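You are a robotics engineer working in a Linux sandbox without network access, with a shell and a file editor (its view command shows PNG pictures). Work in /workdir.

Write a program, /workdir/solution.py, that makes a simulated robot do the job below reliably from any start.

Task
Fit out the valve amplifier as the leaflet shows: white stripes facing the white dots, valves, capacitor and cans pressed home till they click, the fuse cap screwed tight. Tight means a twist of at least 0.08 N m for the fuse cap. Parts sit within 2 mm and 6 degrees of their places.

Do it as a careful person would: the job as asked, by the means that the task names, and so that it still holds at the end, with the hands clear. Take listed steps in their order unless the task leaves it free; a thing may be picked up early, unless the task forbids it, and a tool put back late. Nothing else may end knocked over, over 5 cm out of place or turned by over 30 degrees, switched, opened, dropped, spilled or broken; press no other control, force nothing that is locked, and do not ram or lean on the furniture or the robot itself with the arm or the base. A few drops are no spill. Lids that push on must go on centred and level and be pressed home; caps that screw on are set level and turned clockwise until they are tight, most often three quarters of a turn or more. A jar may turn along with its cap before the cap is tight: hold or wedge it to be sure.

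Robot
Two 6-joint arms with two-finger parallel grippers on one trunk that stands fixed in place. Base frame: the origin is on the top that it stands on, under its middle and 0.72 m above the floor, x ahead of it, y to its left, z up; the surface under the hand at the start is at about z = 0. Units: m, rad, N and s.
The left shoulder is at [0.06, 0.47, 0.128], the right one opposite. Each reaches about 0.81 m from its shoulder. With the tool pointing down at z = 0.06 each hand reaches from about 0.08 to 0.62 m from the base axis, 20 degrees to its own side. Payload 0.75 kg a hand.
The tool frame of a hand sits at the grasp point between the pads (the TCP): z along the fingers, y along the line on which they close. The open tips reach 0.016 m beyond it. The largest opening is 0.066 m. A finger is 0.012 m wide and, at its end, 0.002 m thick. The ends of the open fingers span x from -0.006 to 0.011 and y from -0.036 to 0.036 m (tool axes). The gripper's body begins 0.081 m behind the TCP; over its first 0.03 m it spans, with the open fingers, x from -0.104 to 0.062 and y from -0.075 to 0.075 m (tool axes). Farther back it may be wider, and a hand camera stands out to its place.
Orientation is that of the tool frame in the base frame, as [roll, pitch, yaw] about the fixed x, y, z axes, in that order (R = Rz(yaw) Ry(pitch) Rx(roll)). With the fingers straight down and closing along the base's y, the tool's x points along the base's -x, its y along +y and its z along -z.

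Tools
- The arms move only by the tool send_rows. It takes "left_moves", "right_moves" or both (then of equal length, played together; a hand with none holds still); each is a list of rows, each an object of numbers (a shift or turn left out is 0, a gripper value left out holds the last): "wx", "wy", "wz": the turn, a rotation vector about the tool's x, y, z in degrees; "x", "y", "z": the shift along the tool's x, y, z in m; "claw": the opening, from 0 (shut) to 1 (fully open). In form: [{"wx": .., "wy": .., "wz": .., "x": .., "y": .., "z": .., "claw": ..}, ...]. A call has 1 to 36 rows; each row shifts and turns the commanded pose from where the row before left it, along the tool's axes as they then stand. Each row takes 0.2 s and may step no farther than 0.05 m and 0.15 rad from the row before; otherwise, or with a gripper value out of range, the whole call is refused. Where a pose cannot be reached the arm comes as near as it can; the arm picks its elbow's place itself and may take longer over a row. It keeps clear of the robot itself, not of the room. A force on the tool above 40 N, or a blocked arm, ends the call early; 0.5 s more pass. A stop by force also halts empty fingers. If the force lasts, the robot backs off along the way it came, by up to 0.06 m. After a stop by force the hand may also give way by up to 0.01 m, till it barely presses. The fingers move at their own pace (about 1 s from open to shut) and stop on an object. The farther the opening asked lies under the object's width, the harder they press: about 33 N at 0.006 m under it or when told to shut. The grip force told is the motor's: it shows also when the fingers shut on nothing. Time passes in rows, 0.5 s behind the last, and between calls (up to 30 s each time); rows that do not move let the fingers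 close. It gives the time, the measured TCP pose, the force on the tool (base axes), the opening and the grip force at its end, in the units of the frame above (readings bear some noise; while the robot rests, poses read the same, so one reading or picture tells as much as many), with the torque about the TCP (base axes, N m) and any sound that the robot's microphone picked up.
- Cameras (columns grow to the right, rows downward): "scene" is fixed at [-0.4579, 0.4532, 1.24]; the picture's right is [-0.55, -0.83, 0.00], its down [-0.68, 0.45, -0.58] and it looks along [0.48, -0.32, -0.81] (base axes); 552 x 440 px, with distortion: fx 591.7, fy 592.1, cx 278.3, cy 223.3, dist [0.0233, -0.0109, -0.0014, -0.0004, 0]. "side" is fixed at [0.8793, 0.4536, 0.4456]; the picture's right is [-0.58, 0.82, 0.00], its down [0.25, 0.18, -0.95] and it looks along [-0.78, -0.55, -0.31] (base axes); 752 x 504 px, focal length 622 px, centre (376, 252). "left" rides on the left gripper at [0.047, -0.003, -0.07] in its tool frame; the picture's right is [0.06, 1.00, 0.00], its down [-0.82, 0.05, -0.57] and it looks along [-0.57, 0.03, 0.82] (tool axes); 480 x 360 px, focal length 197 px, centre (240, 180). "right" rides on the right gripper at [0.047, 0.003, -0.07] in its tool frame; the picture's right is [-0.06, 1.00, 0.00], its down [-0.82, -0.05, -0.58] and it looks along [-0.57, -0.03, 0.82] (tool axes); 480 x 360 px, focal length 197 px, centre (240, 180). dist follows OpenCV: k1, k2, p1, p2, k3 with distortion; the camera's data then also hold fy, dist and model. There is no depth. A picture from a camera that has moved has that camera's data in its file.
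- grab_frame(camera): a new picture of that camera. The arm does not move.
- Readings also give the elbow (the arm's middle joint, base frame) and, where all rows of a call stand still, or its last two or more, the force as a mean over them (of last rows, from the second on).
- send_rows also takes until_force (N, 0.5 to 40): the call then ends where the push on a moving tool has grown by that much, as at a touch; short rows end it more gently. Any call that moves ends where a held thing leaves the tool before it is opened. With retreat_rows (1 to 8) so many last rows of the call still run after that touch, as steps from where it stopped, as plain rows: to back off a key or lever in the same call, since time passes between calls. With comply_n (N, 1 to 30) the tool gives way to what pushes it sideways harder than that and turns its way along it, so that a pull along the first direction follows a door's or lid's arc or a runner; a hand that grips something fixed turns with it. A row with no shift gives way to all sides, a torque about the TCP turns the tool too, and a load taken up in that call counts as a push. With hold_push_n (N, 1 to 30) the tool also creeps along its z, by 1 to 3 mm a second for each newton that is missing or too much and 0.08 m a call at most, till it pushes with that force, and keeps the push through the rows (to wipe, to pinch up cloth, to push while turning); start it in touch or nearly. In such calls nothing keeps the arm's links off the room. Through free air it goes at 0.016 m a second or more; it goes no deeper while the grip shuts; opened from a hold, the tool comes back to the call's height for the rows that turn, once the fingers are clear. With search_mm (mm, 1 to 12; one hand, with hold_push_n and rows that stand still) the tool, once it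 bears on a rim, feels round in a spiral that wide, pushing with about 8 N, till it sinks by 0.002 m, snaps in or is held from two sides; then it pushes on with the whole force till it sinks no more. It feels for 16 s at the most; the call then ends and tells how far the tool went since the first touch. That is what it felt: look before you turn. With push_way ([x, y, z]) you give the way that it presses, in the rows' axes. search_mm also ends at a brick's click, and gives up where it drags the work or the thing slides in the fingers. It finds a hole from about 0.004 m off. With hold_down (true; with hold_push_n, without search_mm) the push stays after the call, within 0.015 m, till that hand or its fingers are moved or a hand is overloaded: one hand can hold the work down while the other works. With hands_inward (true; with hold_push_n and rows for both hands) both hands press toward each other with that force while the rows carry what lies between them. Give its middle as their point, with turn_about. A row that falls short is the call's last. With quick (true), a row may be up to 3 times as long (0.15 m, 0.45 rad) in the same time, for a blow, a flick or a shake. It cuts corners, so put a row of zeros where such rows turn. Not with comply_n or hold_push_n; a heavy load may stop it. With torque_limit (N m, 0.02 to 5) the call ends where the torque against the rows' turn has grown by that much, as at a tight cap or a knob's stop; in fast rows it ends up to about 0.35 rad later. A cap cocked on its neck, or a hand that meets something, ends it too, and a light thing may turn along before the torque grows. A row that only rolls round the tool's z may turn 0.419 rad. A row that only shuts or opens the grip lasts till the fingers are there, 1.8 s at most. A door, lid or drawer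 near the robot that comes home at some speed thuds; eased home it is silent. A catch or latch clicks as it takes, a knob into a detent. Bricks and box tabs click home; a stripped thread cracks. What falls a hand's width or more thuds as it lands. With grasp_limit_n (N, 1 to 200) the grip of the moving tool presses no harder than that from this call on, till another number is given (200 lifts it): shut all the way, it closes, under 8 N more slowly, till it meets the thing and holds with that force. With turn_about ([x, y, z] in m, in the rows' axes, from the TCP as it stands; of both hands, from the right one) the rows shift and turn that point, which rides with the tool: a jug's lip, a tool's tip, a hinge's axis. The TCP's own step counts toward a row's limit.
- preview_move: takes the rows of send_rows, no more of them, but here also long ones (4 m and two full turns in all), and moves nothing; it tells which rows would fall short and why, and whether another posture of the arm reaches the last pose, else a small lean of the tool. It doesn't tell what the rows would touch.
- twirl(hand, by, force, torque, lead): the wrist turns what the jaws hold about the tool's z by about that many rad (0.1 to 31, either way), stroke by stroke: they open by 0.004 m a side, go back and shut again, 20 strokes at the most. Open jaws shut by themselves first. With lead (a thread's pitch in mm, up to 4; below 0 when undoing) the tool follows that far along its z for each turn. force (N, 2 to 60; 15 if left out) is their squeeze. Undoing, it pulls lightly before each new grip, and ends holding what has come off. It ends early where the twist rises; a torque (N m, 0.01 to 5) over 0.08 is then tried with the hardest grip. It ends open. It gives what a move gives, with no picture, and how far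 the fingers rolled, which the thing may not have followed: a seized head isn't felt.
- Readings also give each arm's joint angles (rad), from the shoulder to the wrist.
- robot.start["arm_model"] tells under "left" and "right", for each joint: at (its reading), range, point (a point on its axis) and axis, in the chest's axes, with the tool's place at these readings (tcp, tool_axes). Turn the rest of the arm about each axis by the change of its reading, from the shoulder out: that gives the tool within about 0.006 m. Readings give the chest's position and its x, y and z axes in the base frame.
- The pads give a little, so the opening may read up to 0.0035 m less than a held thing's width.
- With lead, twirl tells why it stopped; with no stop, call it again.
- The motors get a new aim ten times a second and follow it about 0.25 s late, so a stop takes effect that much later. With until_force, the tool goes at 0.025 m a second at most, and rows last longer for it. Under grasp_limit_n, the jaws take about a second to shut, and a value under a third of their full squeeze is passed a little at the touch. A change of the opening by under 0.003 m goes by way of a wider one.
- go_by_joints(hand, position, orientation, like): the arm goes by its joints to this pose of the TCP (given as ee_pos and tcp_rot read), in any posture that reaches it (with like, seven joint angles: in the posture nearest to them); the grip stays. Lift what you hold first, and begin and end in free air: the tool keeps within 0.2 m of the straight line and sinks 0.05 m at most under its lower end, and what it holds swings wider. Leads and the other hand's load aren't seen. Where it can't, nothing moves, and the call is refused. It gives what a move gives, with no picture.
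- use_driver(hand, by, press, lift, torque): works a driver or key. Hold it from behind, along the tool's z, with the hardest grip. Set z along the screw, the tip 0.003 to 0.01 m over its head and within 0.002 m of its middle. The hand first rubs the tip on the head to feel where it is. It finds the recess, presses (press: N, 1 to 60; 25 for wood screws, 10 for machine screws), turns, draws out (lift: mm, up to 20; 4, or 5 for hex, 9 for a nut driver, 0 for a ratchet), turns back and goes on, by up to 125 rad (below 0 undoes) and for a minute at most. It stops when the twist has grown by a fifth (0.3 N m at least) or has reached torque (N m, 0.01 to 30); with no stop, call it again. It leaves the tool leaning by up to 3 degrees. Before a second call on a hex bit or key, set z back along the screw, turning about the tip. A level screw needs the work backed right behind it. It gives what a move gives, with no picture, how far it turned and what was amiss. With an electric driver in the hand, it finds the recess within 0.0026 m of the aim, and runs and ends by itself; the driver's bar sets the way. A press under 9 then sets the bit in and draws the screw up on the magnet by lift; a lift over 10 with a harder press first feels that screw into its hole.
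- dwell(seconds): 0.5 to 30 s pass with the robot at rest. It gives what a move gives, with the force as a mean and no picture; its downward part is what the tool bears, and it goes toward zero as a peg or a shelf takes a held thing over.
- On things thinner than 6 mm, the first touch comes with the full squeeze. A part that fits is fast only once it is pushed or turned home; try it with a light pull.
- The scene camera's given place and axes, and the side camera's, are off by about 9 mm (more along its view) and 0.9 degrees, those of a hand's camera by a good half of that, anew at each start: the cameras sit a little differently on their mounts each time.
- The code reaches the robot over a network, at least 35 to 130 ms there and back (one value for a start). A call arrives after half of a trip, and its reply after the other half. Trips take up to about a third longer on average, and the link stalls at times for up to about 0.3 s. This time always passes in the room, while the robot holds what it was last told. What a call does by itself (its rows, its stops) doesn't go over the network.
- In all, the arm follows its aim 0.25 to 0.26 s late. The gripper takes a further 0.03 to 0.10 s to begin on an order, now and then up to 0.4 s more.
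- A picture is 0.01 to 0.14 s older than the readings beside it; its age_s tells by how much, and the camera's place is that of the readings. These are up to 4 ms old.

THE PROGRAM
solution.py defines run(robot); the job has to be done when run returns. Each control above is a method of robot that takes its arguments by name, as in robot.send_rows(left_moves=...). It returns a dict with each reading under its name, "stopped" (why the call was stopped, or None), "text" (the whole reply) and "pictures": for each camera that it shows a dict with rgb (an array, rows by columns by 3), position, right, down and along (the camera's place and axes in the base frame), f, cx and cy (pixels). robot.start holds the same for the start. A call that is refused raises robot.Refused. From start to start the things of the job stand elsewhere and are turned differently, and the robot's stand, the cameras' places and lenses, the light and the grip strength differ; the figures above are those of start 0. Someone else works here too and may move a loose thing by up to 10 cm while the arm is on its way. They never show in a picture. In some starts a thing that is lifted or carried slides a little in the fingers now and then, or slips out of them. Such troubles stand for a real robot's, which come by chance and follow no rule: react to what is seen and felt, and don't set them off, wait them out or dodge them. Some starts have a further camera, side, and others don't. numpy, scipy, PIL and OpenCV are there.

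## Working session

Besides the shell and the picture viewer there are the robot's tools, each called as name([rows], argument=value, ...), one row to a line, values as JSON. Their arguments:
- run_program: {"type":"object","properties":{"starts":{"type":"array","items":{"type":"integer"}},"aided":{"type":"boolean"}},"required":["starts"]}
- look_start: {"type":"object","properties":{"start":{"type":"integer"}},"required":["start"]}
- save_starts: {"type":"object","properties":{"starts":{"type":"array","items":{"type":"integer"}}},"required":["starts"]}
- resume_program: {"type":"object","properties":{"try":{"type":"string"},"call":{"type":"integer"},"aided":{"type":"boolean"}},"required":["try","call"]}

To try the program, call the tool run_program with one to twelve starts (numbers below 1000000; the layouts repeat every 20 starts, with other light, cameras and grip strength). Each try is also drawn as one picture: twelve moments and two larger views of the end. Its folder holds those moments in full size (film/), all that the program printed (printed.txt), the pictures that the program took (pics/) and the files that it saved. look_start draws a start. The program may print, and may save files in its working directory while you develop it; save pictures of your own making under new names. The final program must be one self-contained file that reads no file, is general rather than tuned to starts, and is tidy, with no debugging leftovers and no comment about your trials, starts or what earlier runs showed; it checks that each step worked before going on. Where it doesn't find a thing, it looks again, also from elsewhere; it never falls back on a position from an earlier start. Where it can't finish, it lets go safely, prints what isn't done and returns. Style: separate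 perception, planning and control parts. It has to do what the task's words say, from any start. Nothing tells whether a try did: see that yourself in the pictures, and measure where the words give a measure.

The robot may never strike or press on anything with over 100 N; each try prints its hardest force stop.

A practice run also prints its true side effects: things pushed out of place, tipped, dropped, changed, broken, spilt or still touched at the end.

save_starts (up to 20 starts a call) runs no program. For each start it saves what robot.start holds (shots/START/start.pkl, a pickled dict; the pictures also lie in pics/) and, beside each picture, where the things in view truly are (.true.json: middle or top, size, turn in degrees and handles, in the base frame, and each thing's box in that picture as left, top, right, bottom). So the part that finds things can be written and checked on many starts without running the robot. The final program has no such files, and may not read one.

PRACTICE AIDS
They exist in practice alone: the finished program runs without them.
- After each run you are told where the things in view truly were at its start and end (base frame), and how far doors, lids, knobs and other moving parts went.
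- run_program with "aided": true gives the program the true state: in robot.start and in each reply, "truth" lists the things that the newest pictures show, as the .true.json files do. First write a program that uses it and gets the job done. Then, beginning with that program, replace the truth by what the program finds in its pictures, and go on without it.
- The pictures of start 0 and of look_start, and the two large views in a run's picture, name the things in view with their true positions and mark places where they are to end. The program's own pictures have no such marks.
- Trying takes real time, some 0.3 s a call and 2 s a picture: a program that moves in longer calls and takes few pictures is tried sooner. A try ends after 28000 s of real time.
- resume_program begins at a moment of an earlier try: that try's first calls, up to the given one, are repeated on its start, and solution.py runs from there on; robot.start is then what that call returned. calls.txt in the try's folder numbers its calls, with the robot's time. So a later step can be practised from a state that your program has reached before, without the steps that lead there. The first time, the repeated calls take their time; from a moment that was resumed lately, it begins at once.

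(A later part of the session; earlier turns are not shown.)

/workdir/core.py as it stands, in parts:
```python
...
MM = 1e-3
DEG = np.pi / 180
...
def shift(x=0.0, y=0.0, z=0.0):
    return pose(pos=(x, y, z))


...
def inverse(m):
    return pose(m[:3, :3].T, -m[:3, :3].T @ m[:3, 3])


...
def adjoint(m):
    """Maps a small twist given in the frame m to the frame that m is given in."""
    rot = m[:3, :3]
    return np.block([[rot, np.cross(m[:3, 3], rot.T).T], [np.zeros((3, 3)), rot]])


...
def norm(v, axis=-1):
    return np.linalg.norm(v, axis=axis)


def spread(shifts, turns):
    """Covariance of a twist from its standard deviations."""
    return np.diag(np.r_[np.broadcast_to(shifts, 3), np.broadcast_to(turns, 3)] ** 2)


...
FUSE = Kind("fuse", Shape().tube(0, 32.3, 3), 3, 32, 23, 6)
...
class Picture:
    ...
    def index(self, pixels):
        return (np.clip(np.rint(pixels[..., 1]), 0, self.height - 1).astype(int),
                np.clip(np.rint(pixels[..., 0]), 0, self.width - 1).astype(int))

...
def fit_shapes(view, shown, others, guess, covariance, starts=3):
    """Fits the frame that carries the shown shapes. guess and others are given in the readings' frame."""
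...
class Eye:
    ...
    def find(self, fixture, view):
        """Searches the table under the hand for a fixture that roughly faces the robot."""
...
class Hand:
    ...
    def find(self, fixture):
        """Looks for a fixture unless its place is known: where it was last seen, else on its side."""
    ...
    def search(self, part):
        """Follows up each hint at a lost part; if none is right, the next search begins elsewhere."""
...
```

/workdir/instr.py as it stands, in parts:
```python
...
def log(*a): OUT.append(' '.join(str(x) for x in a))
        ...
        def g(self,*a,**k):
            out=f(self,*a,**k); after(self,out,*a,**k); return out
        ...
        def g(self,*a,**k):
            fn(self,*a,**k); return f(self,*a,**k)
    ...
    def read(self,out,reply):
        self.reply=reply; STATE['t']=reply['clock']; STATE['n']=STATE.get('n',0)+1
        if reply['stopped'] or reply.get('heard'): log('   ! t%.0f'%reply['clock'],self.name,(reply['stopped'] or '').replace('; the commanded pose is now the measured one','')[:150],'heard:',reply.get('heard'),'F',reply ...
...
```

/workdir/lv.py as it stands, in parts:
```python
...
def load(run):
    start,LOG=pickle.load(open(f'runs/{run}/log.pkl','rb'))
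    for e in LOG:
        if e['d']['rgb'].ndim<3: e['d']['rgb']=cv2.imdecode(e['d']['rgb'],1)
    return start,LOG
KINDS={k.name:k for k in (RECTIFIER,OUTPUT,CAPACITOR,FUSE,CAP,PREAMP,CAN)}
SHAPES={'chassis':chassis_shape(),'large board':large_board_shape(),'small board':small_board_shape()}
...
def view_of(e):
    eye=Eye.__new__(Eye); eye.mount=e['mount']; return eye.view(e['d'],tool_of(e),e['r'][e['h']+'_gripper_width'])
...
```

run_program(starts=[611200,622221,633242,644263,655284,666305,677326,688347,699368,710389,721410,732431])

```text
start 611200: the program ran to its end; ended at 684 s after 551 calls; force stops 0; side effects: none; picture: runs/045_start611200/film.png
truly, at the start (base frame, m): amplifier chassis middle [0.189, -0.002, 0.058], turned -98.0 degrees; ceramic fuse middle [0.142, 0.24, 0.025], turned -90.0 degrees; rectifier valve middle [0.278, 0.32, 0.059], turned -50.0 degrees; output valve middle [0.278, 0.24, 0.056], turned -145.0 degrees; output valve middle [0.21, 0.32, 0.056], turned -65.0 degrees; smoothing capacitor middle [0.21, 0.24, 0.038], turned -90.0 degrees; fuse cap middle [0.142, 0.32, 0.022], turned -90.0 degrees; preamp valve middle [0.147, -0.245, 0.037], turned -87.0 degrees; preamp valve middle [0.212, -0.241, 0.037], turned -87.0 degrees; preamp valve middle [0.278, -0.238, 0.037], turned -87.0 degrees; screening can middle [0.15, -0.313, 0.041], turned -87.0 degrees; screening can middle [0.216, -0.309, 0.041], turned -87.0 degrees; screening can middle [0.282, -0.306, 0.041], turned -87.0 degrees; large valve board middle [0.21, 0.28, 0.012], turned -90.0 degrees; amplifier leaflet middle [0.453, -0.352, 0.133], turned -86.0 degrees; small valve board middle [0.214, -0.275, 0.009], turned -87.0 degrees
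truly, at the end (base frame, m): amplifier chassis middle [0.189, -0.002, 0.058], turned -98.0 degrees; ceramic fuse middle [0.169, 0.129, 0.072], turned -98.0 degrees; rectifier valve middle [0.236, 0.048, 0.106], turned -98.0 degrees; output valve middle [0.228, -0.008, 0.103], turned -98.0 degrees; output valve middle [0.22, -0.063, 0.103], turned -98.0 degrees; smoothing capacitor middle [0.16, 0.067, 0.085], turned -98.0 degrees; fuse cap middle [0.169, 0.128, 0.08], turned -96.0 degrees; preamp valve middle [0.143, -0.052, 0.086], turned -98.0 degrees; preamp valve middle [0.135, -0.107, 0.086], turned -98.0 degrees; screening can middle [0.151, 0.003, 0.088], turned -98.0 degrees; screening can middle [0.143, -0.052, 0.088], turned -98.0 degrees; screening can middle [0.135, -0.107, 0.088], turned -98.0 degrees; small valve board middle [0.212, -0.278, 0.009], turned -86.0 degrees; large valve board middle [0.207, 0.283, 0.012], turned -89.0 degrees; amplifier leaflet middle [0.453, -0.352, 0.133], turned -86.0 degrees
The amplifier is fitted out.

start 622221: the program ran to its end; ended at 695 s after 564 calls; force stops 0; side effects: none; picture: runs/045_start622221/film.png
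truly, at the start (base frame, m): amplifier chassis middle [0.193, 0.006, 0.058], turned -81.0 degrees; ceramic fuse middle [0.186, 0.253, 0.025], turned -93.0 degrees; rectifier valve middle [0.325, 0.326, 0.059], turned -53.0 degrees; output valve middle [0.321, 0.246, 0.056], turned -148.0 degrees; output valve middle [0.258, 0.33, 0.056], turned -68.0 degrees; smoothing capacitor middle [0.254, 0.25, 0.038], turned -93.0 degrees; fuse cap middle [0.19, 0.333, 0.022], turned -93.0 degrees; preamp valve middle [0.196, -0.24, 0.037], turned -93.0 degrees; preamp valve middle [0.262, -0.244, 0.037], turned -93.0 degrees; preamp valve middle [0.328, -0.247, 0.037], turned -93.0 degrees; screening can middle [0.192, -0.308, 0.041], turned -93.0 degrees; screening can middle [0.258, -0.312, 0.041], turned -93.0 degrees; screening can middle [0.324, -0.315, 0.041], turned -93.0 degrees; small valve board middle [0.26, -0.278, 0.009], turned -93.0 degrees; large valve board middle [0.256, 0.29, 0.012], turned -93.0 degrees; amplifier leaflet middle [0.499, -0.418, 0.133], turned -85.0 degrees
truly, at the end (base frame, m): amplifier chassis middle [0.193, 0.006, 0.058], turned -81.0 degrees; ceramic fuse middle [0.136, 0.125, 0.072], turned -81.0 degrees; rectifier valve middle [0.224, 0.068, 0.106], turned -81.0 degrees; output valve middle [0.233, 0.012, 0.103], turned -81.0 degrees; output valve middle [0.241, -0.043, 0.103], turned -81.0 degrees; smoothing capacitor middle [0.146, 0.064, 0.085], turned -81.0 degrees; fuse cap middle [0.137, 0.125, 0.08], turned -80.0 degrees; preamp valve middle [0.156, 0.0, 0.086], turned -81.0 degrees; preamp valve middle [0.173, -0.11, 0.086], turned -81.0 degrees; screening can middle [0.156, 0.0, 0.088], turned -81.0 degrees;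 screening can middle [0.164, -0.055, 0.088], turned -81.0 degrees; screening can middle [0.173, -0.11, 0.088], turned -81.0 degrees; small valve board middle [0.258, -0.28, 0.009], turned -93.0 degrees; large valve board middle [0.254, 0.291, 0.012], turned -92.0 degrees; amplifier leaflet middle [0.499, -0.418, 0.133], turned -85.0 degrees
The amplifier is fitted out.

start 633242: the program ran to its end; ended at 763 s after 624 calls; force stops 0; side effects: none; picture: runs/045_start633242/film.png
truly, at the start (base frame, m): amplifier chassis middle [0.242, -0.094, 0.058], turned -96.0 degrees; ceramic fuse middle [0.183, 0.137, 0.025], turned -90.0 degrees; rectifier valve middle [0.32, 0.216, 0.059], turned -50.0 degrees; output valve middle [0.319, 0.136, 0.056], turned -145.0 degrees; output valve middle [0.252, 0.216, 0.056], turned -65.0 degrees; smoothing capacitor middle [0.251, 0.136, 0.038], turned -90.0 degrees; fuse cap middle [0.184, 0.217, 0.022], turned -90.0 degrees; preamp valve middle [0.196, -0.343, 0.037], turned -86.0 degrees; preamp valve middle [0.261, -0.338, 0.037], turned -86.0 degrees; preamp valve middle [0.327, -0.333, 0.037], turned -86.0 degrees; screening can middle [0.201, -0.411, 0.041], turned -86.0 degrees; screening can middle [0.266, -0.406, 0.041], turned -86.0 degrees; screening can middle [0.332, -0.401, 0.041], turned -86.0 degrees; amplifier leaflet middle [0.509, -0.442, 0.133], turned -85.0 degrees; small valve board middle [0.264, -0.372, 0.009], turned -86.0 degrees; large valve board middle [0.251, 0.176, 0.012], turned -90.0 degrees
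truly, at the end (base frame, m): amplifier chassis middle [0.242, -0.094, 0.058], turned -96.0 degrees; ceramic fuse middle [0.217, 0.036, 0.072], turned -96.0 degrees; rectifier valve middle [0.288, -0.042, 0.106], turned -96.0 degrees; output valve middle [0.281, -0.098, 0.103], turned -96.0 degrees; output valve middle [0.275, -0.154, 0.103], turned -96.0 degrees; smoothing capacitor middle [0.211, -0.026, 0.085], turned -96.0 degrees; fuse cap middle [0.218, 0.036, 0.08], turned -94.0 degrees; preamp valve middle [0.204, -0.089, 0.086], turned -96.0 degrees; preamp valve middle [0.198, -0.145, 0.086], turned -96.0 degrees; preamp valve middle [0.192, -0.201, 0.086], turned -96.0 degrees; screening can middle [0.204, -0.089, 0.088], turned -96.0 degrees; screening can middle [0.198, -0.145, 0.088], turned -96.0 degrees; screening can middle [0.192, -0.201, 0.088], turned -86.0 degrees; small valve board middle [0.262, -0.373, 0.009], turned -85.0 degrees; large valve board middle [0.25, 0.178, 0.012], turned -90.0 degrees; amplifier leaflet middle [0.509, -0.442, 0.133], turned -85.0 degrees
The amplifier is fitted out.

start 644263: the program ran to its end; ended at 711 s after 546 calls; force stops 0; side effects: none; picture: runs/045_start644263/film.png
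truly, at the start (base frame, m): amplifier chassis middle [0.172, -0.006, 0.058], turned -81.0 degrees; ceramic fuse middle [0.177, 0.256, 0.025], turned -94.0 degrees; rectifier valve middle [0.319, 0.325, 0.059], turned -54.0 degrees; output valve middle [0.313, 0.245, 0.056], turned -149.0 degrees; output valve middle [0.251, 0.33, 0.056], turned -69.0 degrees; smoothing capacitor middle [0.245, 0.25, 0.038], turned -94.0 degrees; fuse cap middle [0.183, 0.335, 0.022], turned -94.0 degrees; preamp valve middle [0.194, -0.236, 0.037], turned -90.0 degrees; preamp valve middle [0.26, -0.236, 0.037], turned -90.0 degrees; preamp valve middle [0.326, -0.236, 0.037], turned -90.0 degrees; screening can middle [0.194, -0.304, 0.041], turned -90.0 degrees; screening can middle [0.26, -0.304, 0.041], turned -90.0 degrees; screening can middle [0.326, -0.304, 0.041], turned -90.0 degrees; large valve board middle [0.248, 0.29, 0.012], turned -94.0 degrees; small valve board middle [0.26, -0.27, 0.009], turned -90.0 degrees; amplifier leaflet middle [0.504, -0.467, 0.133], turned -94.0 degrees
truly, at the end (base frame, m): amplifier chassis middle [0.172, -0.006, 0.058], turned -81.0 degrees; ceramic fuse middle [0.115, 0.112, 0.072], turned -81.0 degrees; rectifier valve middle [0.203, 0.056, 0.106], turned -82.0 degrees; output valve middle [0.212, 0.0, 0.103], turned -81.0 degrees; output valve middle [0.22, -0.055, 0.103], turned -81.0 degrees; smoothing capacitor middle [0.125, 0.052, 0.085], turned -81.0 degrees; fuse cap middle [0.115, 0.113, 0.08], turned -80.0 degrees; preamp valve middle [0.135, -0.012, 0.086], turned -81.0 degrees; preamp valve middle [0.143, -0.067, 0.086], turned -81.0 degrees; preamp valve middle [0.152, -0.122, 0.086], turned -81.0 degrees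; screening can middle [0.135, -0.012, 0.088], turned -81.0 degrees; screening can middle [0.143, -0.067, 0.088], turned -91.0 degrees; screening can middle [0.152, -0.122, 0.088], turned -74.0 degrees; large valve board middle [0.246, 0.292, 0.012], turned -94.0 degrees; small valve board middle [0.258, -0.272, 0.009], turned -89.0 degrees; amplifier leaflet middle [0.504, -0.467, 0.133], turned -94.0 degrees
The amplifier is fitted out.

start 655284: the program ran to its end; ended at 819 s after 629 calls; force stops 0; side effects: none; picture: runs/045_start655284/film.png
truly, at the start (base frame, m): amplifier chassis middle [0.241, -0.053, 0.058], turned -101.0 degrees; ceramic fuse middle [0.246, 0.207, 0.025], turned -95.0 degrees; rectifier valve middle [0.388, 0.274, 0.059], turned -55.0 degrees; output valve middle [0.381, 0.194, 0.056], turned -150.0 degrees; output valve middle [0.321, 0.28, 0.056], turned -70.0 degrees; smoothing capacitor middle [0.313, 0.201, 0.038], turned -95.0 degrees; fuse cap middle [0.253, 0.286, 0.022], turned -95.0 degrees; preamp valve middle [0.252, -0.284, 0.037], turned -91.0 degrees; preamp valve middle [0.318, -0.285, 0.037], turned -91.0 degrees; preamp valve middle [0.384, -0.286, 0.037], turned -91.0 degrees; screening can middle [0.251, -0.352, 0.041], turned -91.0 degrees; screening can middle [0.317, -0.353, 0.041], turned -91.0 degrees; screening can middle [0.383, -0.354, 0.041], turned -91.0 degrees; large valve board middle [0.317, 0.24, 0.012], turned -95.0 degrees; small valve board middle [0.318, -0.319, 0.009], turned -91.0 degrees; amplifier leaflet middle [0.569, -0.421, 0.133], turned -95.0 degrees
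truly, at the end (base frame, m): amplifier chassis middle [0.241, -0.053, 0.058], turned -101.0 degrees; rectifier valve middle [0.291, -0.006, 0.106], turned -101.0 degrees; output valve middle [0.28, -0.061, 0.103], turned -101.0 degrees; output valve middle [0.269, -0.116, 0.103], turned -101.0 degrees; smoothing capacitor middle [0.216, 0.017, 0.086], turned -101.0 degrees; fuse cap middle [0.228, 0.078, 0.08], turned -99.0 degrees; preamp valve middle [0.203, -0.046, 0.086], turned -101.0 degrees; preamp valve middle [0.193, -0.101, 0.086], turned -101.0 degrees; preamp valve middle [0.182, -0.156, 0.086], turned -101.0 degrees; screening can middle [0.203, -0.046, 0.088], turned -102.0 degrees; screening can middle [0.193, -0.101, 0.088], turned -101.0 degrees; screening can middle [0.182, -0.156, 0.088], turned -101.0 degrees; small valve board middle [0.315, -0.322, 0.009], turned -90.0 degrees; large valve board middle [0.317, 0.241, 0.012], turned -96.0 degrees; amplifier leaflet middle [0.569, -0.421, 0.133], turned -95.0 degrees
The amplifier is fitted out.

start 666305: the program ran to its end; ended at 804 s after 619 calls; force stops 0; side effects: none; picture: runs/045_start666305/film.png
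truly, at the start (base frame, m): amplifier chassis middle [0.238, -0.092, 0.058], turned -92.0 degrees; ceramic fuse middle [0.192, 0.14, 0.025], turned -90.0 degrees; rectifier valve middle [0.328, 0.22, 0.059], turned -50.0 degrees; output valve middle [0.328, 0.14, 0.056], turned -145.0 degrees; output valve middle [0.26, 0.22, 0.056], turned -65.0 degrees; smoothing capacitor middle [0.26, 0.14, 0.038], turned -90.0 degrees; fuse cap middle [0.192, 0.22, 0.022], turned -90.0 degrees; preamp valve middle [0.21, -0.343, 0.037], turned -100.0 degrees; preamp valve middle [0.275, -0.354, 0.037], turned -100.0 degrees; preamp valve middle [0.34, -0.365, 0.037], turned -100.0 degrees; screening can middle [0.199, -0.41, 0.041], turned -100.0 degrees; screening can middle [0.264, -0.421, 0.041], turned -100.0 degrees; screening can middle [0.329, -0.432, 0.041], turned -100.0 degrees; small valve board middle [0.27, -0.387, 0.009], turned -100.0 degrees; amplifier leaflet middle [0.519, -0.45, 0.133], turned -87.0 degrees; large valve board middle [0.26, 0.18, 0.012], turned -90.0 degrees
truly, at the end (base frame, m): amplifier chassis middle [0.238, -0.092, 0.058], turned -92.0 degrees; ceramic fuse middle [0.204, 0.035, 0.072], turned -91.0 degrees; rectifier valve middle [0.279, -0.037, 0.106], turned -91.0 degrees; output valve middle [0.278, -0.093, 0.103], turned -92.0 degrees; output valve middle [0.276, -0.149, 0.103], turned -91.0 degrees; smoothing capacitor middle [0.203, -0.027, 0.086], turned -92.0 degrees; fuse cap middle [0.204, 0.035, 0.08], turned -89.0 degrees; preamp valve middle [0.2, -0.091, 0.086], turned -92.0 degrees; preamp valve middle [0.198, -0.147, 0.086], turned -92.0 degrees; preamp valve middle [0.197, -0.203, 0.086], turned -92.0 degrees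; screening can middle [0.2, -0.091, 0.088], turned -92.0 degrees; screening can middle [0.198, -0.147, 0.088], turned -91.0 degrees; screening can middle [0.197, -0.203, 0.088], turned -92.0 degrees; small valve board middle [0.266, -0.389, 0.009], turned -98.0 degrees; large valve board middle [0.258, 0.183, 0.012], turned -89.0 degrees; amplifier leaflet middle [0.519, -0.45, 0.133], turned -87.0 degrees
The amplifier is fitted out.

start 677326: the program ran to its end; ended at 760 s after 583 calls; force stops 0; side effects: none; picture: runs/045_start677326/film.png
truly, at the start (base frame, m): amplifier chassis middle [0.256, 0.002, 0.058], turned -81.0 degrees; ceramic fuse middle [0.181, 0.242, 0.025], turned -87.0 degrees; rectifier valve middle [0.312, 0.329, 0.059], turned -47.0 degrees; output valve middle [0.317, 0.249, 0.056], turned -142.0 degrees; output valve middle [0.244, 0.325, 0.056], turned -62.0 degrees; smoothing capacitor middle [0.249, 0.246, 0.038], turned -87.0 degrees; fuse cap middle [0.176, 0.322, 0.022], turned -87.0 degrees; preamp valve middle [0.194, -0.236, 0.037], turned -90.0 degrees; preamp valve middle [0.26, -0.236, 0.037], turned -90.0 degrees; preamp valve middle [0.326, -0.236, 0.037], turned -90.0 degrees; screening can middle [0.194, -0.304, 0.041], turned -90.0 degrees; screening can middle [0.26, -0.304, 0.041], turned -90.0 degrees; screening can middle [0.326, -0.304, 0.041], turned -90.0 degrees; small valve board middle [0.26, -0.27, 0.009], turned -90.0 degrees; large valve board middle [0.247, 0.285, 0.012], turned -87.0 degrees; amplifier leaflet middle [0.487, -0.461, 0.133], turned -88.0 degrees
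truly, at the end (base frame, m): amplifier chassis middle [0.256, 0.002, 0.058], turned -81.0 degrees; ceramic fuse middle [0.199, 0.12, 0.072], turned -81.0 degrees; rectifier valve middle [0.287, 0.063, 0.106], turned -81.0 degrees; output valve middle [0.295, 0.008, 0.103], turned -81.0 degrees; output valve middle [0.304, -0.048, 0.103], turned -81.0 degrees; smoothing capacitor middle [0.209, 0.059, 0.085], turned -81.0 degrees; fuse cap middle [0.199, 0.121, 0.08], turned -77.0 degrees; preamp valve middle [0.218, -0.004, 0.086], turned -81.0 degrees; preamp valve middle [0.235, -0.115, 0.086], turned -82.0 degrees; screening can middle [0.218, -0.004, 0.088], turned -82.0 degrees; screening can middle [0.226, -0.059, 0.088], turned -81.0 degrees; screening can middle [0.235, -0.115, 0.088], turned -81.0 degrees; large valve board middle [0.243, 0.286, 0.012], turned -86.0 degrees; small valve board middle [0.258, -0.273, 0.009], turned -89.0 degrees; amplifier leaflet middle [0.487, -0.461, 0.133], turned -88.0 degrees
Setback: the fuse cap isn't where it was.
The amplifier is fitted out.

start 688347: the program ran to its end; ended at 736 s after 572 calls; force stops 0; side effects: none; picture: runs/045_start688347/film.png
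truly, at the start (base frame, m): amplifier chassis middle [0.176, -0.003, 0.058], turned -82.0 degrees; rectifier valve middle [0.333, 0.316, 0.059], turned -52.0 degrees; output valve middle [0.329, 0.236, 0.056], turned -147.0 degrees; output valve middle [0.265, 0.319, 0.056], turned -67.0 degrees; smoothing capacitor middle [0.261, 0.239, 0.038], turned -92.0 degrees; fuse cap middle [0.197, 0.322, 0.022], turned -92.0 degrees; preamp valve middle [0.205, -0.24, 0.037], turned -91.0 degrees; preamp valve middle [0.271, -0.241, 0.037], turned -91.0 degrees; preamp valve middle [0.337, -0.243, 0.037], turned -91.0 degrees; screening can middle [0.203, -0.308, 0.041], turned -91.0 degrees; screening can middle [0.269, -0.309, 0.041], turned -91.0 degrees; screening can middle [0.335, -0.31, 0.041], turned -91.0 degrees; small valve board middle [0.27, -0.275, 0.009], turned -91.0 degrees; large valve board middle [0.263, 0.279, 0.012], turned -92.0 degrees; amplifier leaflet middle [0.53, -0.437, 0.133], turned -89.0 degrees
truly, at the end (base frame, m): amplifier chassis middle [0.176, -0.003, 0.058], turned -82.0 degrees; rectifier valve middle [0.208, 0.058, 0.106], turned -83.0 degrees; output valve middle [0.216, 0.002, 0.103], turned -82.0 degrees; output valve middle [0.224, -0.053, 0.103], turned -82.0 degrees; smoothing capacitor middle [0.13, 0.055, 0.085], turned -82.0 degrees; fuse cap middle [0.121, 0.116, 0.08], turned -80.0 degrees; preamp valve middle [0.139, -0.009, 0.086], turned -82.0 degrees; preamp valve middle [0.146, -0.064, 0.086], turned -82.0 degrees; preamp valve middle [0.154, -0.12, 0.086], turned -82.0 degrees; screening can middle [0.139, -0.009, 0.088], turned -83.0 degrees; screening can middle [0.146, -0.064, 0.088], turned -82.0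 degrees; screening can middle [0.154, -0.12, 0.088], turned -81.0 degrees; large valve board middle [0.26, 0.281, 0.012], turned -91.0 degrees; small valve board middle [0.268, -0.279, 0.009], turned -90.0 degrees; amplifier leaflet middle [0.53, -0.437, 0.133], turned -89.0 degrees
The amplifier is fitted out.

start 699368: the program ran to its end; ended at 758 s after 572 calls; force stops 0; side effects: none; picture: runs/045_start699368/film.png
truly, at the start (base frame, m): amplifier chassis middle [0.193, 0.007, 0.058], turned -100.0 degrees; ceramic fuse middle [0.188, 0.256, 0.025], turned -95.0 degrees; rectifier valve middle [0.33, 0.325, 0.059], turned -55.0 degrees; output valve middle [0.323, 0.245, 0.056], turned -150.0 degrees; output valve middle [0.262, 0.33, 0.056], turned -70.0 degrees; smoothing capacitor middle [0.256, 0.251, 0.038], turned -95.0 degrees; fuse cap middle [0.194, 0.336, 0.022], turned -95.0 degrees; preamp valve middle [0.194, -0.236, 0.037], turned -90.0 degrees; preamp valve middle [0.26, -0.236, 0.037], turned -90.0 degrees; preamp valve middle [0.326, -0.236, 0.037], turned -90.0 degrees; screening can middle [0.194, -0.304, 0.041], turned -90.0 degrees; screening can middle [0.26, -0.304, 0.041], turned -90.0 degrees; screening can middle [0.326, -0.304, 0.041], turned -90.0 degrees; small valve board middle [0.26, -0.27, 0.009], turned -90.0 degrees; large valve board middle [0.259, 0.29, 0.012], turned -95.0 degrees
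truly, at the end (base frame, m): amplifier chassis middle [0.193, 0.007, 0.058], turned -100.0 degrees; rectifier valve middle [0.242, 0.055, 0.106], turned -100.0 degrees; output valve middle [0.232, 0.0, 0.103], turned -100.0 degrees; output valve middle [0.223, -0.055, 0.103], turned -100.0 degrees; smoothing capacitor middle [0.166, 0.076, 0.085], turned -100.0 degrees; fuse cap middle [0.177, 0.138, 0.08], turned -97.0 degrees; preamp valve middle [0.155, 0.013, 0.086], turned -84.0 degrees; preamp valve middle [0.146, -0.042, 0.086], turned -100.0 degrees; preamp valve middle [0.136, -0.097, 0.086], turned -99.0 degrees; screening can middle [0.155, 0.013, 0.088], turned -100.0 degrees; screening can middle [0.146, -0.042, 0.088], turned -100.0 degrees; screening can middle [0.136, -0.097, 0.088], turned -100.0 degrees; large valve board middle [0.256, 0.292, 0.012], turned -94.0 degrees; small valve board middle [0.259, -0.272, 0.009], turned -89.0 degrees; amplifier leaflet middle [0.483, -0.453, 0.133], turned -89.0 degrees
The amplifier is fitted out.

start 710389: the program ran to its end; ended at 802 s after 610 calls; force stops 0; side effects: none; picture: runs/045_start710389/film.png
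truly, at the start (base frame, m): amplifier chassis middle [0.19, -0.046, 0.058], turned -85.0 degrees; ceramic fuse middle [0.192, 0.19, 0.025], turned -90.0 degrees; rectifier valve middle [0.328, 0.27, 0.059], turned -50.0 degrees; output valve middle [0.328, 0.19, 0.056], turned -145.0 degrees; output valve middle [0.26, 0.27, 0.056], turned -65.0 degrees; smoothing capacitor middle [0.26, 0.19, 0.038], turned -90.0 degrees; fuse cap middle [0.192, 0.27, 0.022], turned -90.0 degrees; preamp valve middle [0.212, -0.298, 0.037], turned -92.0 degrees; preamp valve middle [0.278, -0.3, 0.037], turned -92.0 degrees; preamp valve middle [0.344, -0.302, 0.037], turned -92.0 degrees; screening can middle [0.21, -0.366, 0.041], turned -92.0 degrees; screening can middle [0.276, -0.368, 0.041], turned -92.0 degrees; screening can middle [0.342, -0.37, 0.041], turned -92.0 degrees; large valve board middle [0.26, 0.23, 0.012], turned -90.0 degrees; small valve board middle [0.277, -0.334, 0.009], turned -92.0 degrees; amplifier leaflet middle [0.514, -0.428, 0.133], turned -92.0 degrees
truly, at the end (base frame, m): amplifier chassis middle [0.19, -0.046, 0.058], turned -85.0 degrees; ceramic fuse middle [0.141, 0.076, 0.072], turned -84.0 degrees; rectifier valve middle [0.225, 0.014, 0.106], turned -85.0 degrees; output valve middle [0.23, -0.042, 0.103], turned -85.0 degrees; output valve middle [0.235, -0.098, 0.103], turned -85.0 degrees; smoothing capacitor middle [0.146, 0.014, 0.085], turned -85.0 degrees; fuse cap middle [0.141, 0.076, 0.08], turned -82.0 degrees; preamp valve middle [0.152, -0.049, 0.086], turned -85.0 degrees; preamp valve middle [0.157, -0.105, 0.086], turned -85.0 degrees; preamp valve middle [0.162, -0.161, 0.086], turned -85.0 degrees; screening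 can middle [0.152, -0.049, 0.088], turned -85.0 degrees; screening can middle [0.157, -0.105, 0.088], turned -85.0 degrees; screening can middle [0.162, -0.161, 0.088], turned -85.0 degrees; small valve board middle [0.274, -0.338, 0.009], turned -91.0 degrees; large valve board middle [0.258, 0.232, 0.012], turned -90.0 degrees; amplifier leaflet middle [0.514, -0.428, 0.133], turned -92.0 degrees
The amplifier is fitted out.

start 721410: the program ran to its end; ended at 796 s after 623 calls; force stops 0; side effects: none; picture: runs/045_start721410/film.png
truly, at the start (base frame, m): amplifier chassis middle [0.234, -0.059, 0.058], turned -95.0 degrees; ceramic fuse middle [0.179, 0.222, 0.025], turned -106.0 degrees; rectifier valve middle [0.332, 0.261, 0.059], turned -66.0 degrees; output valve middle [0.31, 0.184, 0.056], turned -161.0 degrees; output valve middle [0.267, 0.28, 0.056], turned -81.0 degrees; smoothing capacitor middle [0.245, 0.203, 0.038], turned -106.0 degrees; fuse cap middle [0.202, 0.299, 0.022], turned -106.0 degrees; preamp valve middle [0.194, -0.286, 0.037], turned -90.0 degrees; preamp valve middle [0.26, -0.286, 0.037], turned -90.0 degrees; preamp valve middle [0.326, -0.286, 0.037], turned -90.0 degrees; screening can middle [0.194, -0.354, 0.041], turned -90.0 degrees; screening can middle [0.26, -0.354, 0.041], turned -90.0 degrees; screening can middle [0.326, -0.354, 0.041], turned -90.0 degrees; large valve board middle [0.256, 0.241, 0.012], turned -106.0 degrees; small valve board middle [0.26, -0.32, 0.009], turned -90.0 degrees; amplifier leaflet middle [0.501, -0.387, 0.133], turned -92.0 degrees
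truly, at the end (base frame, m): amplifier chassis middle [0.234, -0.06, 0.058], turned -95.0 degrees; ceramic fuse middle [0.208, 0.069, 0.072], turned -96.0 degrees; rectifier valve middle [0.279, -0.008, 0.106], turned -95.0 degrees; output valve middle [0.274, -0.063, 0.103], turned -95.0 degrees; output valve middle [0.269, -0.119, 0.103], turned -95.0 degrees; smoothing capacitor middle [0.202, 0.008, 0.086], turned -97.0 degrees; fuse cap middle [0.208, 0.069, 0.08], turned -94.0 degrees; preamp valve middle [0.191, -0.112, 0.086], turned -95.0 degrees; preamp valve middle [0.186, -0.167, 0.086], turned -95.0 degrees; screening can middle [0.196, -0.056, 0.088], turned -96.0 degrees; screening can middle [0.191, -0.112, 0.088], turned -95.0 degrees; screening can middle [0.186, -0.167, 0.088], turned -95.0 degrees; small valve board middle [0.258, -0.322, 0.009], turned -89.0 degrees; large valve board middle [0.254, 0.243, 0.012], turned -106.0 degrees; amplifier leaflet middle [0.501, -0.387, 0.133], turned -92.0 degrees
Setback: the capacitor isn't where it was.
The amplifier is fitted out.

start 732431: the program ran to its end; ended at 680 s after 552 calls; force stops 0; side effects: none; picture: runs/045_start732431/film.png
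truly, at the start (base frame, m): amplifier chassis middle [0.256, -0.002, 0.058], turned -85.0 degrees; ceramic fuse middle [0.189, 0.254, 0.025], turned -94.0 degrees; rectifier valve middle [0.331, 0.324, 0.059], turned -54.0 degrees; output valve middle [0.325, 0.244, 0.056], turned -149.0 degrees; output valve middle [0.263, 0.329, 0.056], turned -69.0 degrees; smoothing capacitor middle [0.257, 0.249, 0.038], turned -94.0 degrees; fuse cap middle [0.195, 0.334, 0.022], turned -94.0 degrees; preamp valve middle [0.204, -0.244, 0.037], turned -99.0 degrees; preamp valve middle [0.269, -0.255, 0.037], turned -99.0 degrees; preamp valve middle [0.334, -0.266, 0.037], turned -99.0 degrees; screening can middle [0.193, -0.311, 0.041], turned -99.0 degrees; screening can middle [0.258, -0.322, 0.041], turned -99.0 degrees; screening can middle [0.323, -0.333, 0.041], turned -99.0 degrees; small valve board middle [0.263, -0.288, 0.009], turned -99.0 degrees; large valve board middle [0.26, 0.289, 0.012], turned -94.0 degrees; amplifier leaflet middle [0.499, -0.456, 0.133], turned -92.0 degrees
truly, at the end (base frame, m): amplifier chassis middle [0.256, -0.002, 0.058], turned -85.0 degrees; rectifier valve middle [0.291, 0.058, 0.106], turned -85.0 degrees; output valve middle [0.296, 0.002, 0.103], turned -85.0 degrees; output valve middle [0.301, -0.054, 0.103], turned -85.0 degrees; smoothing capacitor middle [0.212, 0.059, 0.086], turned -85.0 degrees; fuse cap middle [0.207, 0.12, 0.08], turned -83.0 degrees; preamp valve middle [0.218, -0.005, 0.086], turned -85.0 degrees; preamp valve middle [0.223, -0.061, 0.086], turned -69.0 degrees; preamp valve middle [0.228, -0.117, 0.086], turned -84.0 degrees; screening can middle [0.218, -0.005, 0.088], turned -85.0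 degrees; screening can middle [0.223, -0.061, 0.088], turned -84.0 degrees; screening can middle [0.228, -0.117, 0.088], turned -80.0 degrees; small valve board middle [0.261, -0.291, 0.009], turned -99.0 degrees; large valve board middle [0.257, 0.292, 0.012], turned -94.0 degrees; amplifier leaflet middle [0.499, -0.456, 0.133], turned -92.0 degrees
The amplifier is fitted out.
```

```bash
cd /workdir; cat > mg.py <<'E'
import re,sys,glob,collections,numpy as np
M=collections.defaultdict(list)
for pat in sys.argv[1:]:
  for f in sorted(glob.glob(f'runs/{pat}_*/log.txt')):
    run=f.split('/')[1]; L=open(f).read().split('\n'); head='survey'; W=collections.defaultdict(list); find={}; seg=0; stripes=collections.defaultdict(list)
    for i,l in enumerate(L):
        if l.startswith('=='):
            head=l
            if ' pick ' in l: seg+=1
        bad=any(x.startswith('TROUBLE') for x in L[i+1:i+3]) or 'search' in head
        m=re.match(r'calib (\S+)',l)
        if m: W['calib'].append(float(m[1]))
        m=re.search(r'\[(\d+)\] t\d+ (.*?) ([\d.]+)/(\d+) mm',l)
        if m:
            if head=='survey': find[m[1]]=max(find.get(m[1],(-1e9,)),((float(m[3])-.3)*int(m[4]),float(m[3]),int(m[4]),m[2]))
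            elif not bad and int(m[4])>=80: W['follow '+m[2]].append(float(m[3]))
            if head!='survey' and not bad: W['count '+m[2]].append(int(m[4]))
        m=re.match(r'\s+(.*?) (held|stands) ([\d.]+)/(\d+)',l)
        if m and not bad:
            k=m[2]+' '+m[1]
            if m[2]=='held' and ' held ' in L[i-1]: 
                if W[k]: W[k][-1]=max(W[k][-1],float(m[3]))
            else: W[k].append(float(m[3]))
        m=re.search(r'stripe (\S+) \((\S+)\)',l)
        if m and ' held ' in L[i-1]: stripes[seg].append(float(m[2]))
    for v in find.values(): W['find '+v[3]].append(v[1]); W['findcount '+v[3]].append(v[2])
    for v in stripes.values(): W['stripe best'].append(max(v))
    for k,v in W.items():
        if v: M[k].append((min(v),run))
for k in sorted(M):
    v=sorted(M[k]); print('%-22s n%d med %.2f '%(k,len(v),v[len(v)//2][0]),' '.join('%g(%s)'%(a,b.replace('_start',':')) for a,b in v[:4]))
E
python3 mg.py 022 023 024 025 026 039 042 045; ls -d runs/02[0-9]* | cut -c6-8 | uniq -c | tr '\n' ' '
```

```text
calib                  n55 med 0.91  0.73(025:946338) 0.78(045:677326) 0.79(022:428578) 0.82(025:850896)
count chassis          n52 med 163.00  109(022:305740) 111(022:731604) 116(025:172233) 116(045:677326)
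count large board      n55 med 270.00  218(026:451728) 218(045:666305) 219(045:677326) 223(026:614321)
count small board      n55 med 214.00  140(026:451728) 161(022:731604) 161(025:172233) 164(045:677326)
find chassis           n55 med 0.80  0.69(045:611200) 0.72(022:193697) 0.72(045:655284) 0.73(025:850896)
find large board       n55 med 0.69  0.62(022:372054) 0.62(025:850896) 0.63(039:477137) 0.64(022:193697)
find small board       n55 med 0.78  0.66(045:611200) 0.69(022:372054) 0.7(045:655284) 0.7(045:677326)
findcount chassis      n55 med 816.00  555(042:554083) 580(025:677443) 620(045:644263) 663(042:565102)
findcount large board  n55 med 709.00  598(045:666305) 601(042:532045) 604(042:15) 605(025:327675)
findcount small board  n55 med 703.00  532(042:532045) 548(045:666305) 553(042:521035) 590(039:444065)
follow chassis         n52 med 0.56  0.45(045:666305) 0.5(039:477137) 0.51(039:466116) 0.52(022:731604)
follow large board     n55 med 0.72  0.65(025:850896) 0.66(022:193697) 0.66(025:327675) 0.66(026:614321)
follow small board     n55 med 0.70  0.56(025:172233) 0.56(045:611200) 0.6(025:327675) 0.62(042:543060)
held can               n52 med 0.74  0.59(045:677326) 0.63(042:532045) 0.64(025:172233) 0.65(025:327675)
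held capacitor         n52 med 0.80  0.68(045:666305) 0.71(025:850896) 0.71(045:721410) 0.73(042:543060)
held fuse              n55 med 0.72  0.56(042:521035) 0.57(042:554083) 0.58(045:655284) 0.6(022:372054)
held fuse cap          n52 med 0.87  0.74(025:677443) 0.77(022:915348) 0.79(022:372054) 0.81(045:732431)
held output valve      n55 med 0.71  0.62(045:611200) 0.64(042:521035) 0.64(042:532045) 0.65(045:721410)
held preamp valve      n55 med 0.79  0.59(022:731604) 0.67(025:761780) 0.69(025:904664) 0.7(025:172233)
held rectifier         n52 med 0.71  0.6(025:327675) 0.61(042:15) 0.61(042:521035) 0.62(025:850896)
stands can             n52 med 0.71  0.6(042:543060) 0.63(022:809135) 0.63(025:327675) 0.63(045:655284)
stands capacitor       n52 med 0.77  0.56(025:850896) 0.63(042:15) 0.64(042:521035) 0.64(045:666305)
stands fuse            n55 med 0.71  0.48(022:193697) 0.56(022:372054) 0.6(045:633242) 0.63(025:904664)
stands fuse cap        n52 med 0.76  0.68(025:850896) 0.68(039:433042) 0.71(039:455089) 0.72(022:372054)
stands output valve    n55 med 0.61  0.52(045:677326) 0.53(045:666305) 0.55(022:372054) 0.55(025:135222)
stands preamp valve    n55 med 0.69  0.52(022:731604) 0.54(025:172233) 0.55(025:327675) 0.61(045:677326)
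stands rectifier       n52 med 0.63  0.48(022:731604) 0.52(025:850896) 0.52(042:521035) 0.55(025:677443)
stripe best            n55 med 0.45  0.28(025:408001) 0.31(022:915348) 0.32(042:554083) 0.34(022:731604)
      1 020       1 021      12 022      12 023       2 024      12 025       3 026       3 027       2 028      12 029 
```

```bash
cd /workdir; grep -n -E "chassis 0\.(4|5[0-4])|==" runs/045_start666305/log.txt | grep -B1 chassis | cut -c1-120; grep -B3 -A2 "fuse stands 0.48" runs/022_start193697/log.txt; grep -B3 -A2 "rectifier stands 0.48" runs/022_start731604/log.txt; python3 sm.py 045_start677326 045_start721410 | head -50
```

```text
5:  [3] t18 chassis 0.45/880 mm [1.2 9.2 3.7] deg [-0.2 -0.5 -5.6]
12:  [8] t44 chassis 0.41/829 mm [-0.9 -0.3  7. ] deg [-2.2 -0.3 -0.8]
--
257:== t377 left insert fuse
258:  [57] t381 chassis 0.52/341 mm [-0.1  0.1 -0.6] deg [-0.2  0.2  0.2]
277:  [58] t397 chassis 0.52/176 mm [-0.1 -0.2 -0. ] deg [-0.3  0.1  0.3]
280:== t397 left let_go fuse
281:  [59] t401 chassis 0.50/262 mm [0.2 0.3 0.3] deg [ 0.1 -0.1  0. ]
--
292:== t422 left insert fuse cap
293:  [64] t426 chassis 0.54/261 mm [ 0.7  0.1 -0.1] deg [-0.   0.1  0. ]
303:  [65] t433 chassis 0.48/211 mm [-0.1  0.1 -0. ] deg [-0.  -0.   0.1]
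316:  [66] t443 chassis 0.45/141 mm [ 0.  -0.1  0.6] deg [-0.  -0.1 -0. ]
      foot end t314 mm [ 0.3 -0.1 -1.6] deg [ 0.2 -0.1 -0.2]
== t314 left let_go fuse
  [40] t318 chassis 0.58/523 mm [0.2 0.  0.3] deg [-0.   0.1  0.1]
      fuse stands 0.48/25 mm [-0.6 -0.3 -0. ] deg [0. 0. 0.]
== t318 left pick fuse cap
  [41] t324 large board 0.74/405 mm [-1.  -2.9 -1.1] deg [-1.1 -0.3 -0.3]
== t107 left let_go rectifier
== t117 right pick rectifier
  [15] t120 chassis 0.62/695 mm [-6.8  1.3  0.7] deg [0.1 2.  0.7]
      rectifier stands 0.48/99 mm [0.3 0.1 0. ] deg [-0.  0. -0.]
      stripe 0.1 (0.20)
  [16] t125 chassis 0.62/607 mm [-0.2 -0.2  0.2] deg [-0.2 -0.   0.3]
##### 045_start677326
== t51 left pick rectifier
      rectifier held 0.70/104 mm [ 0.  -0.1 12.4] deg [-0.5  0.   0. ]
== t74 left carry rectifier
      rectifier held 0.72/105 mm [-0.  -0.  12.2] deg [0. 0. 0.]
== t82 left insert rectifier
      rectifier held 0.63/105 mm [ 0.1 -0.6 12.6] deg [-0.5 -0.1 -0. ]
      rectifier held 0.57/106 mm [-0.2 -0.6 11.4] deg [-1.3  0.4  0. ]
      rectifier held 0.67/101 mm [-0.7 -0.8 12.5] deg [-0.6  0.7  0. ]
== t107 left pick output valve
      output valve held 0.75/91 mm [ 0.3 -0.5 11.3] deg [-0.9 -0.2  0. ]
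== t130 left carry middle output valve
      output valve held 0.74/92 mm [-0.1  0.1  9.4] deg [-0.8  0.1  0. ]
== t158 left pick output valve
      output valve held 0.70/92 mm [ 0.2  0.1 11.7] deg [-0.4 -0.1  0. ]
== t175 left carry waiting output valve
      output valve held 0.66/91 mm [ 0.1  0.1 11.1] deg [-0.3  0.   0. ]
== t179 left insert waiting output valve
      output valve held 0.62/82 mm [-0.9  8.2  6.2] deg [ 7.9  0.7 -0. ]
== t220 right carry right output valve
      output valve held 0.75/89 mm [-0.   0.1 11.4] deg [ 0.1 -0.   0. ]
== t258 left carry capacitor
      capacitor held 0.74/92 mm [0.  0.2 7.2] deg [ 0.1 -0.   0. ]
== t325 left pick fuse cap
      fuse cap stands 0.13/51 mm [ 1.8 -1.  -0. ] deg [ 0.  0. -0.]
TROUBLE t333 the fuse cap isn't where it was
== t336 left search fuse cap
      fuse cap stands 0.27/51 mm [-4.9  1.2  0. ] deg [-0. -0.  0.]
== t613 right pick can
      can held 0.74/72 mm [ 0.1 -0.1  7.6] deg [-0.4 -0.2 -0. ]
== t628 right carry left can
      can held 0.70/74 mm [-0.   0.1  7.5] deg [-0.1  0.  -0. ]
== t633 right insert left can
      can held 0.74/74 mm [-0.1 -0.1  8. ] deg [0.  0.1 0. ]
      can held 0.74/73 mm [ 0.1 -0.3  8. ] deg [-0.2 -0.1 -0. ]
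      can held 0.72/74 mm [-0.1  0.1  7.8] deg [-0.1  0.  -0. ]
== t678 right carry middle can
      can held 0.74/72 mm [-0.1 -0.   7.6] deg [-0.1  0.1  0. ]
== t682 right insert middle can
      can held 0.59/72 mm [-0.  -0.1  7.9] deg [0.  0.1 0. ]
== t708 right pick can
      can held 0.70/72 mm [ 0.4 -0.8  7.5] deg [-0.5 -0.4  0. ]
== t729 right insert right can
      can held 0.71/72 mm [ 0.2 -0.1  8. ] deg [ 0.1 -0.  -0. ]
##### 045_start721410
== t50 left pick rectifier
      rectifier held 0.73/100 mm [-0.4  0.4 12.5] deg [ 0.1  0.3 -0. ]
== t72 left carry waiting rectifier
      rectifier held 0.68/99 mm [ 0.4  0.3 12. ] deg [ 0.1 -0.3  0. ]
== t76 left insert waiting rectifier
```

```bash
cd /workdir; python3 lv.py 045_start666305 59 66 -s 2 -c 2; cat > nul.py <<'E'
from lv import *
import glob
rng=np.random.default_rng(0); R=[]
for run in ['045_start666305','045_start611200','045_start699368','045_start655284']:
    start,LOG=load(run)
    for k,e in list(enumerate(LOG))[10::2]:
        if 'track' not in e: continue
        v=view_of(e); shown=[(SHAPES[e['F']],np.eye(4))]+[(KINDS[n].shape,p) for n,p in e['parts']]
        others=[(KINDS[e['kind']].shape,e['part'])] if e.get('held') else []
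        a=rng.uniform(0,6.28); d=rng.uniform(10,100)*MM
        g=e['track']@shift(d*np.cos(a),d*np.sin(a))
        for cov in spread(1*MM,.4*DEG),spread(6*MM,1.2*DEG):
            lever=adjoint(inverse(g)@v.tool)
            f=fit_shapes(v,shown,others,g,lever@cov@lever.T)
            if norm((inverse(e['track'])@f.pose)[:3,3])>4*MM and f.count>=80: R.append((f.support,f.count,d*1e3,cov[0,0]**.5*1e3,list(SHAPES).index(e['F'])))
R=np.array(R); print(len(R),np.percentile(R[:,0],[50,90,97,99,100])); print(R[np.argsort(-R[:,0])[:14]].round(2))
E
python3 nul.py
```

```text
275 [0.16704658 0.30146536 0.44206801 0.56332421 0.68197805]
[[  0.68 364.    48.04   6.     0.  ]
 [  0.62 362.    48.04   1.     0.  ]
 [  0.61 397.    66.39   6.     2.  ]
 [  0.55 437.    49.53   6.     2.  ]
 [  0.53 618.    48.27   6.     0.  ]
 [  0.52 614.    48.27   1.     0.  ]
 [  0.51 203.    81.07   6.     0.  ]
 [  0.5  365.    73.24   6.     2.  ]
 [  0.45 239.    61.43   6.     0.  ]
 [  0.4  681.    47.57   6.     0.  ]
 [  0.4  588.    43.25   6.     0.  ]
 [  0.36 708.    42.85   6.     0.  ]
 [  0.35 116.    39.3    6.     0.  ]
 [  0.35 613.    74.03   6.     0.  ]]
```

View /workdir/v/a.png

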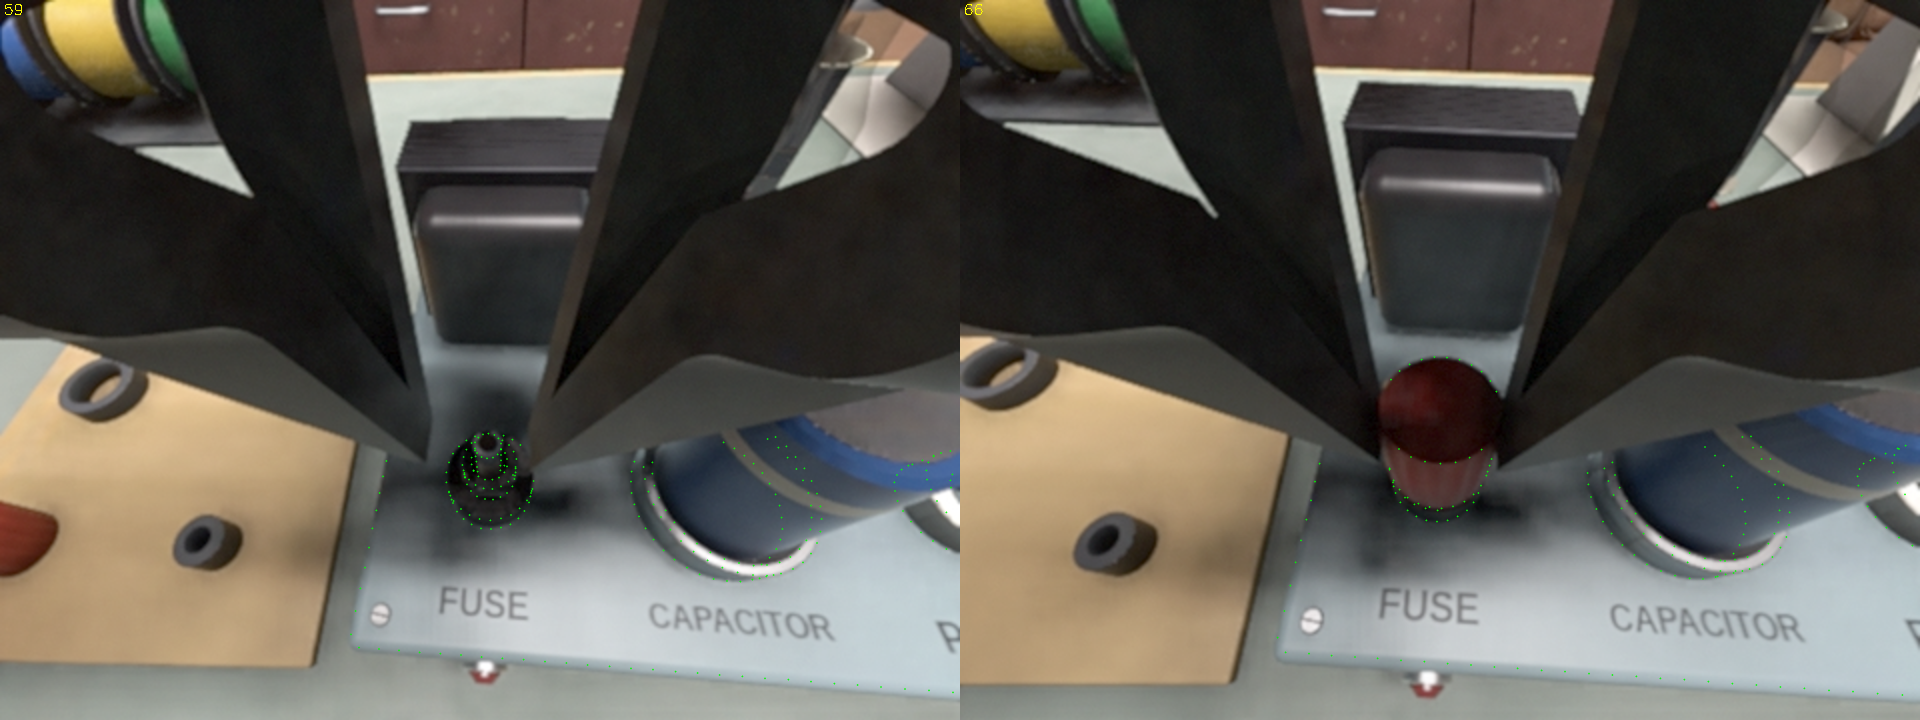

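```bash
cd /workdir; cat > nul2.py <<'E'
from lv import *
import glob
rng=np.random.default_rng(0); R=collections.defaultdict(list)
for run in [f.split('/')[1] for f in glob.glob('runs/045_*')]:
    start,LOG=load(run)
    for k,e in list(enumerate(LOG))[10:]:
        if 'track' not in e or not e.get('kind'): continue
        v=view_of(e); sh=KINDS[e['kind']].shape
        others=[(SHAPES[e['F']],e['track'])]+[(KINDS[n].shape,e['track']@p) for n,p in e['parts'] if norm((e['track']@p-e['part'])[:3,3])>0.008]
        if not e['held'] and e['tag']=='pick':
            a=rng.uniform(0,6.28); d=rng.uniform(10,60)*MM
            g=e['part']@shift(d*np.cos(a),d*np.sin(a))
            f=fit_shapes(v,[(sh,np.eye(4))],others,g,spread([1.5*MM,1.5*MM,0],0))
            if f.count>15: R[e['kind']].append(f.support)
        if e['held'] and e['kind']=='capacitor' and e['F']=='chassis':
            f=fit_shapes(v,[(FUSE.shape,np.eye(4))],others,e['track']@shift(-.126,-.038,.056),spread([1.5*MM,1.5*MM,0],0))
            if f.count>10: R['empty holder'].append(f.support)
        if e['tag']=='let_go' and e['kind']=='fuse': R['true fuse'].append(e['psupport'])
for k,v in R.items(): print(k,len(v),np.percentile(v,[0,50,90,97,100]).round(2))
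E
python3 nul2.py; grep -A2 -h "let_go fuse$" runs/0{22,25,26,39,42,45}_*/log.txt | grep -o "fuse stands [0-9.]*" | sort | head -8 | tr '\n' ' '
```

```text
fuse stands 0.48 fuse stands 0.64 fuse stands 0.67 fuse stands 0.67 fuse stands 0.68 fuse stands 0.68 fuse stands 0.69 fuse stands 0.69 Traceback (most recent call last):
  File "/workdir/nul2.py", line 10, in <module>
    if not e['held'] and e['tag']=='pick':
           ~^^^^^^^^
KeyError: 'held'
```

```bash
cd /workdir; sed -i "s/if 'track' not in e or not e.get('kind'): continue/if 'track' not in e or 'held' not in e: continue/" nul2.py; python3 nul2.py
```

```text
rectifier 32 [0.02 0.17 0.52 0.59 0.67]
output valve 87 [0.   0.22 0.42 0.64 0.81]
capacitor 25 [0.   0.15 0.23 0.24 0.25]
empty holder 36 [0.22 0.37 0.56 0.6  0.7 ]
fuse 20 [0.   0.19 0.3  0.36 0.43]
true fuse 12 [0.68 0.77 0.83 0.85 0.86]
fuse cap 25 [0.   0.2  0.34 0.45 0.69]
preamp valve 65 [0.   0.19 0.39 0.48 0.69]
can 70 [0.   0.15 0.32 0.69 0.87]
```

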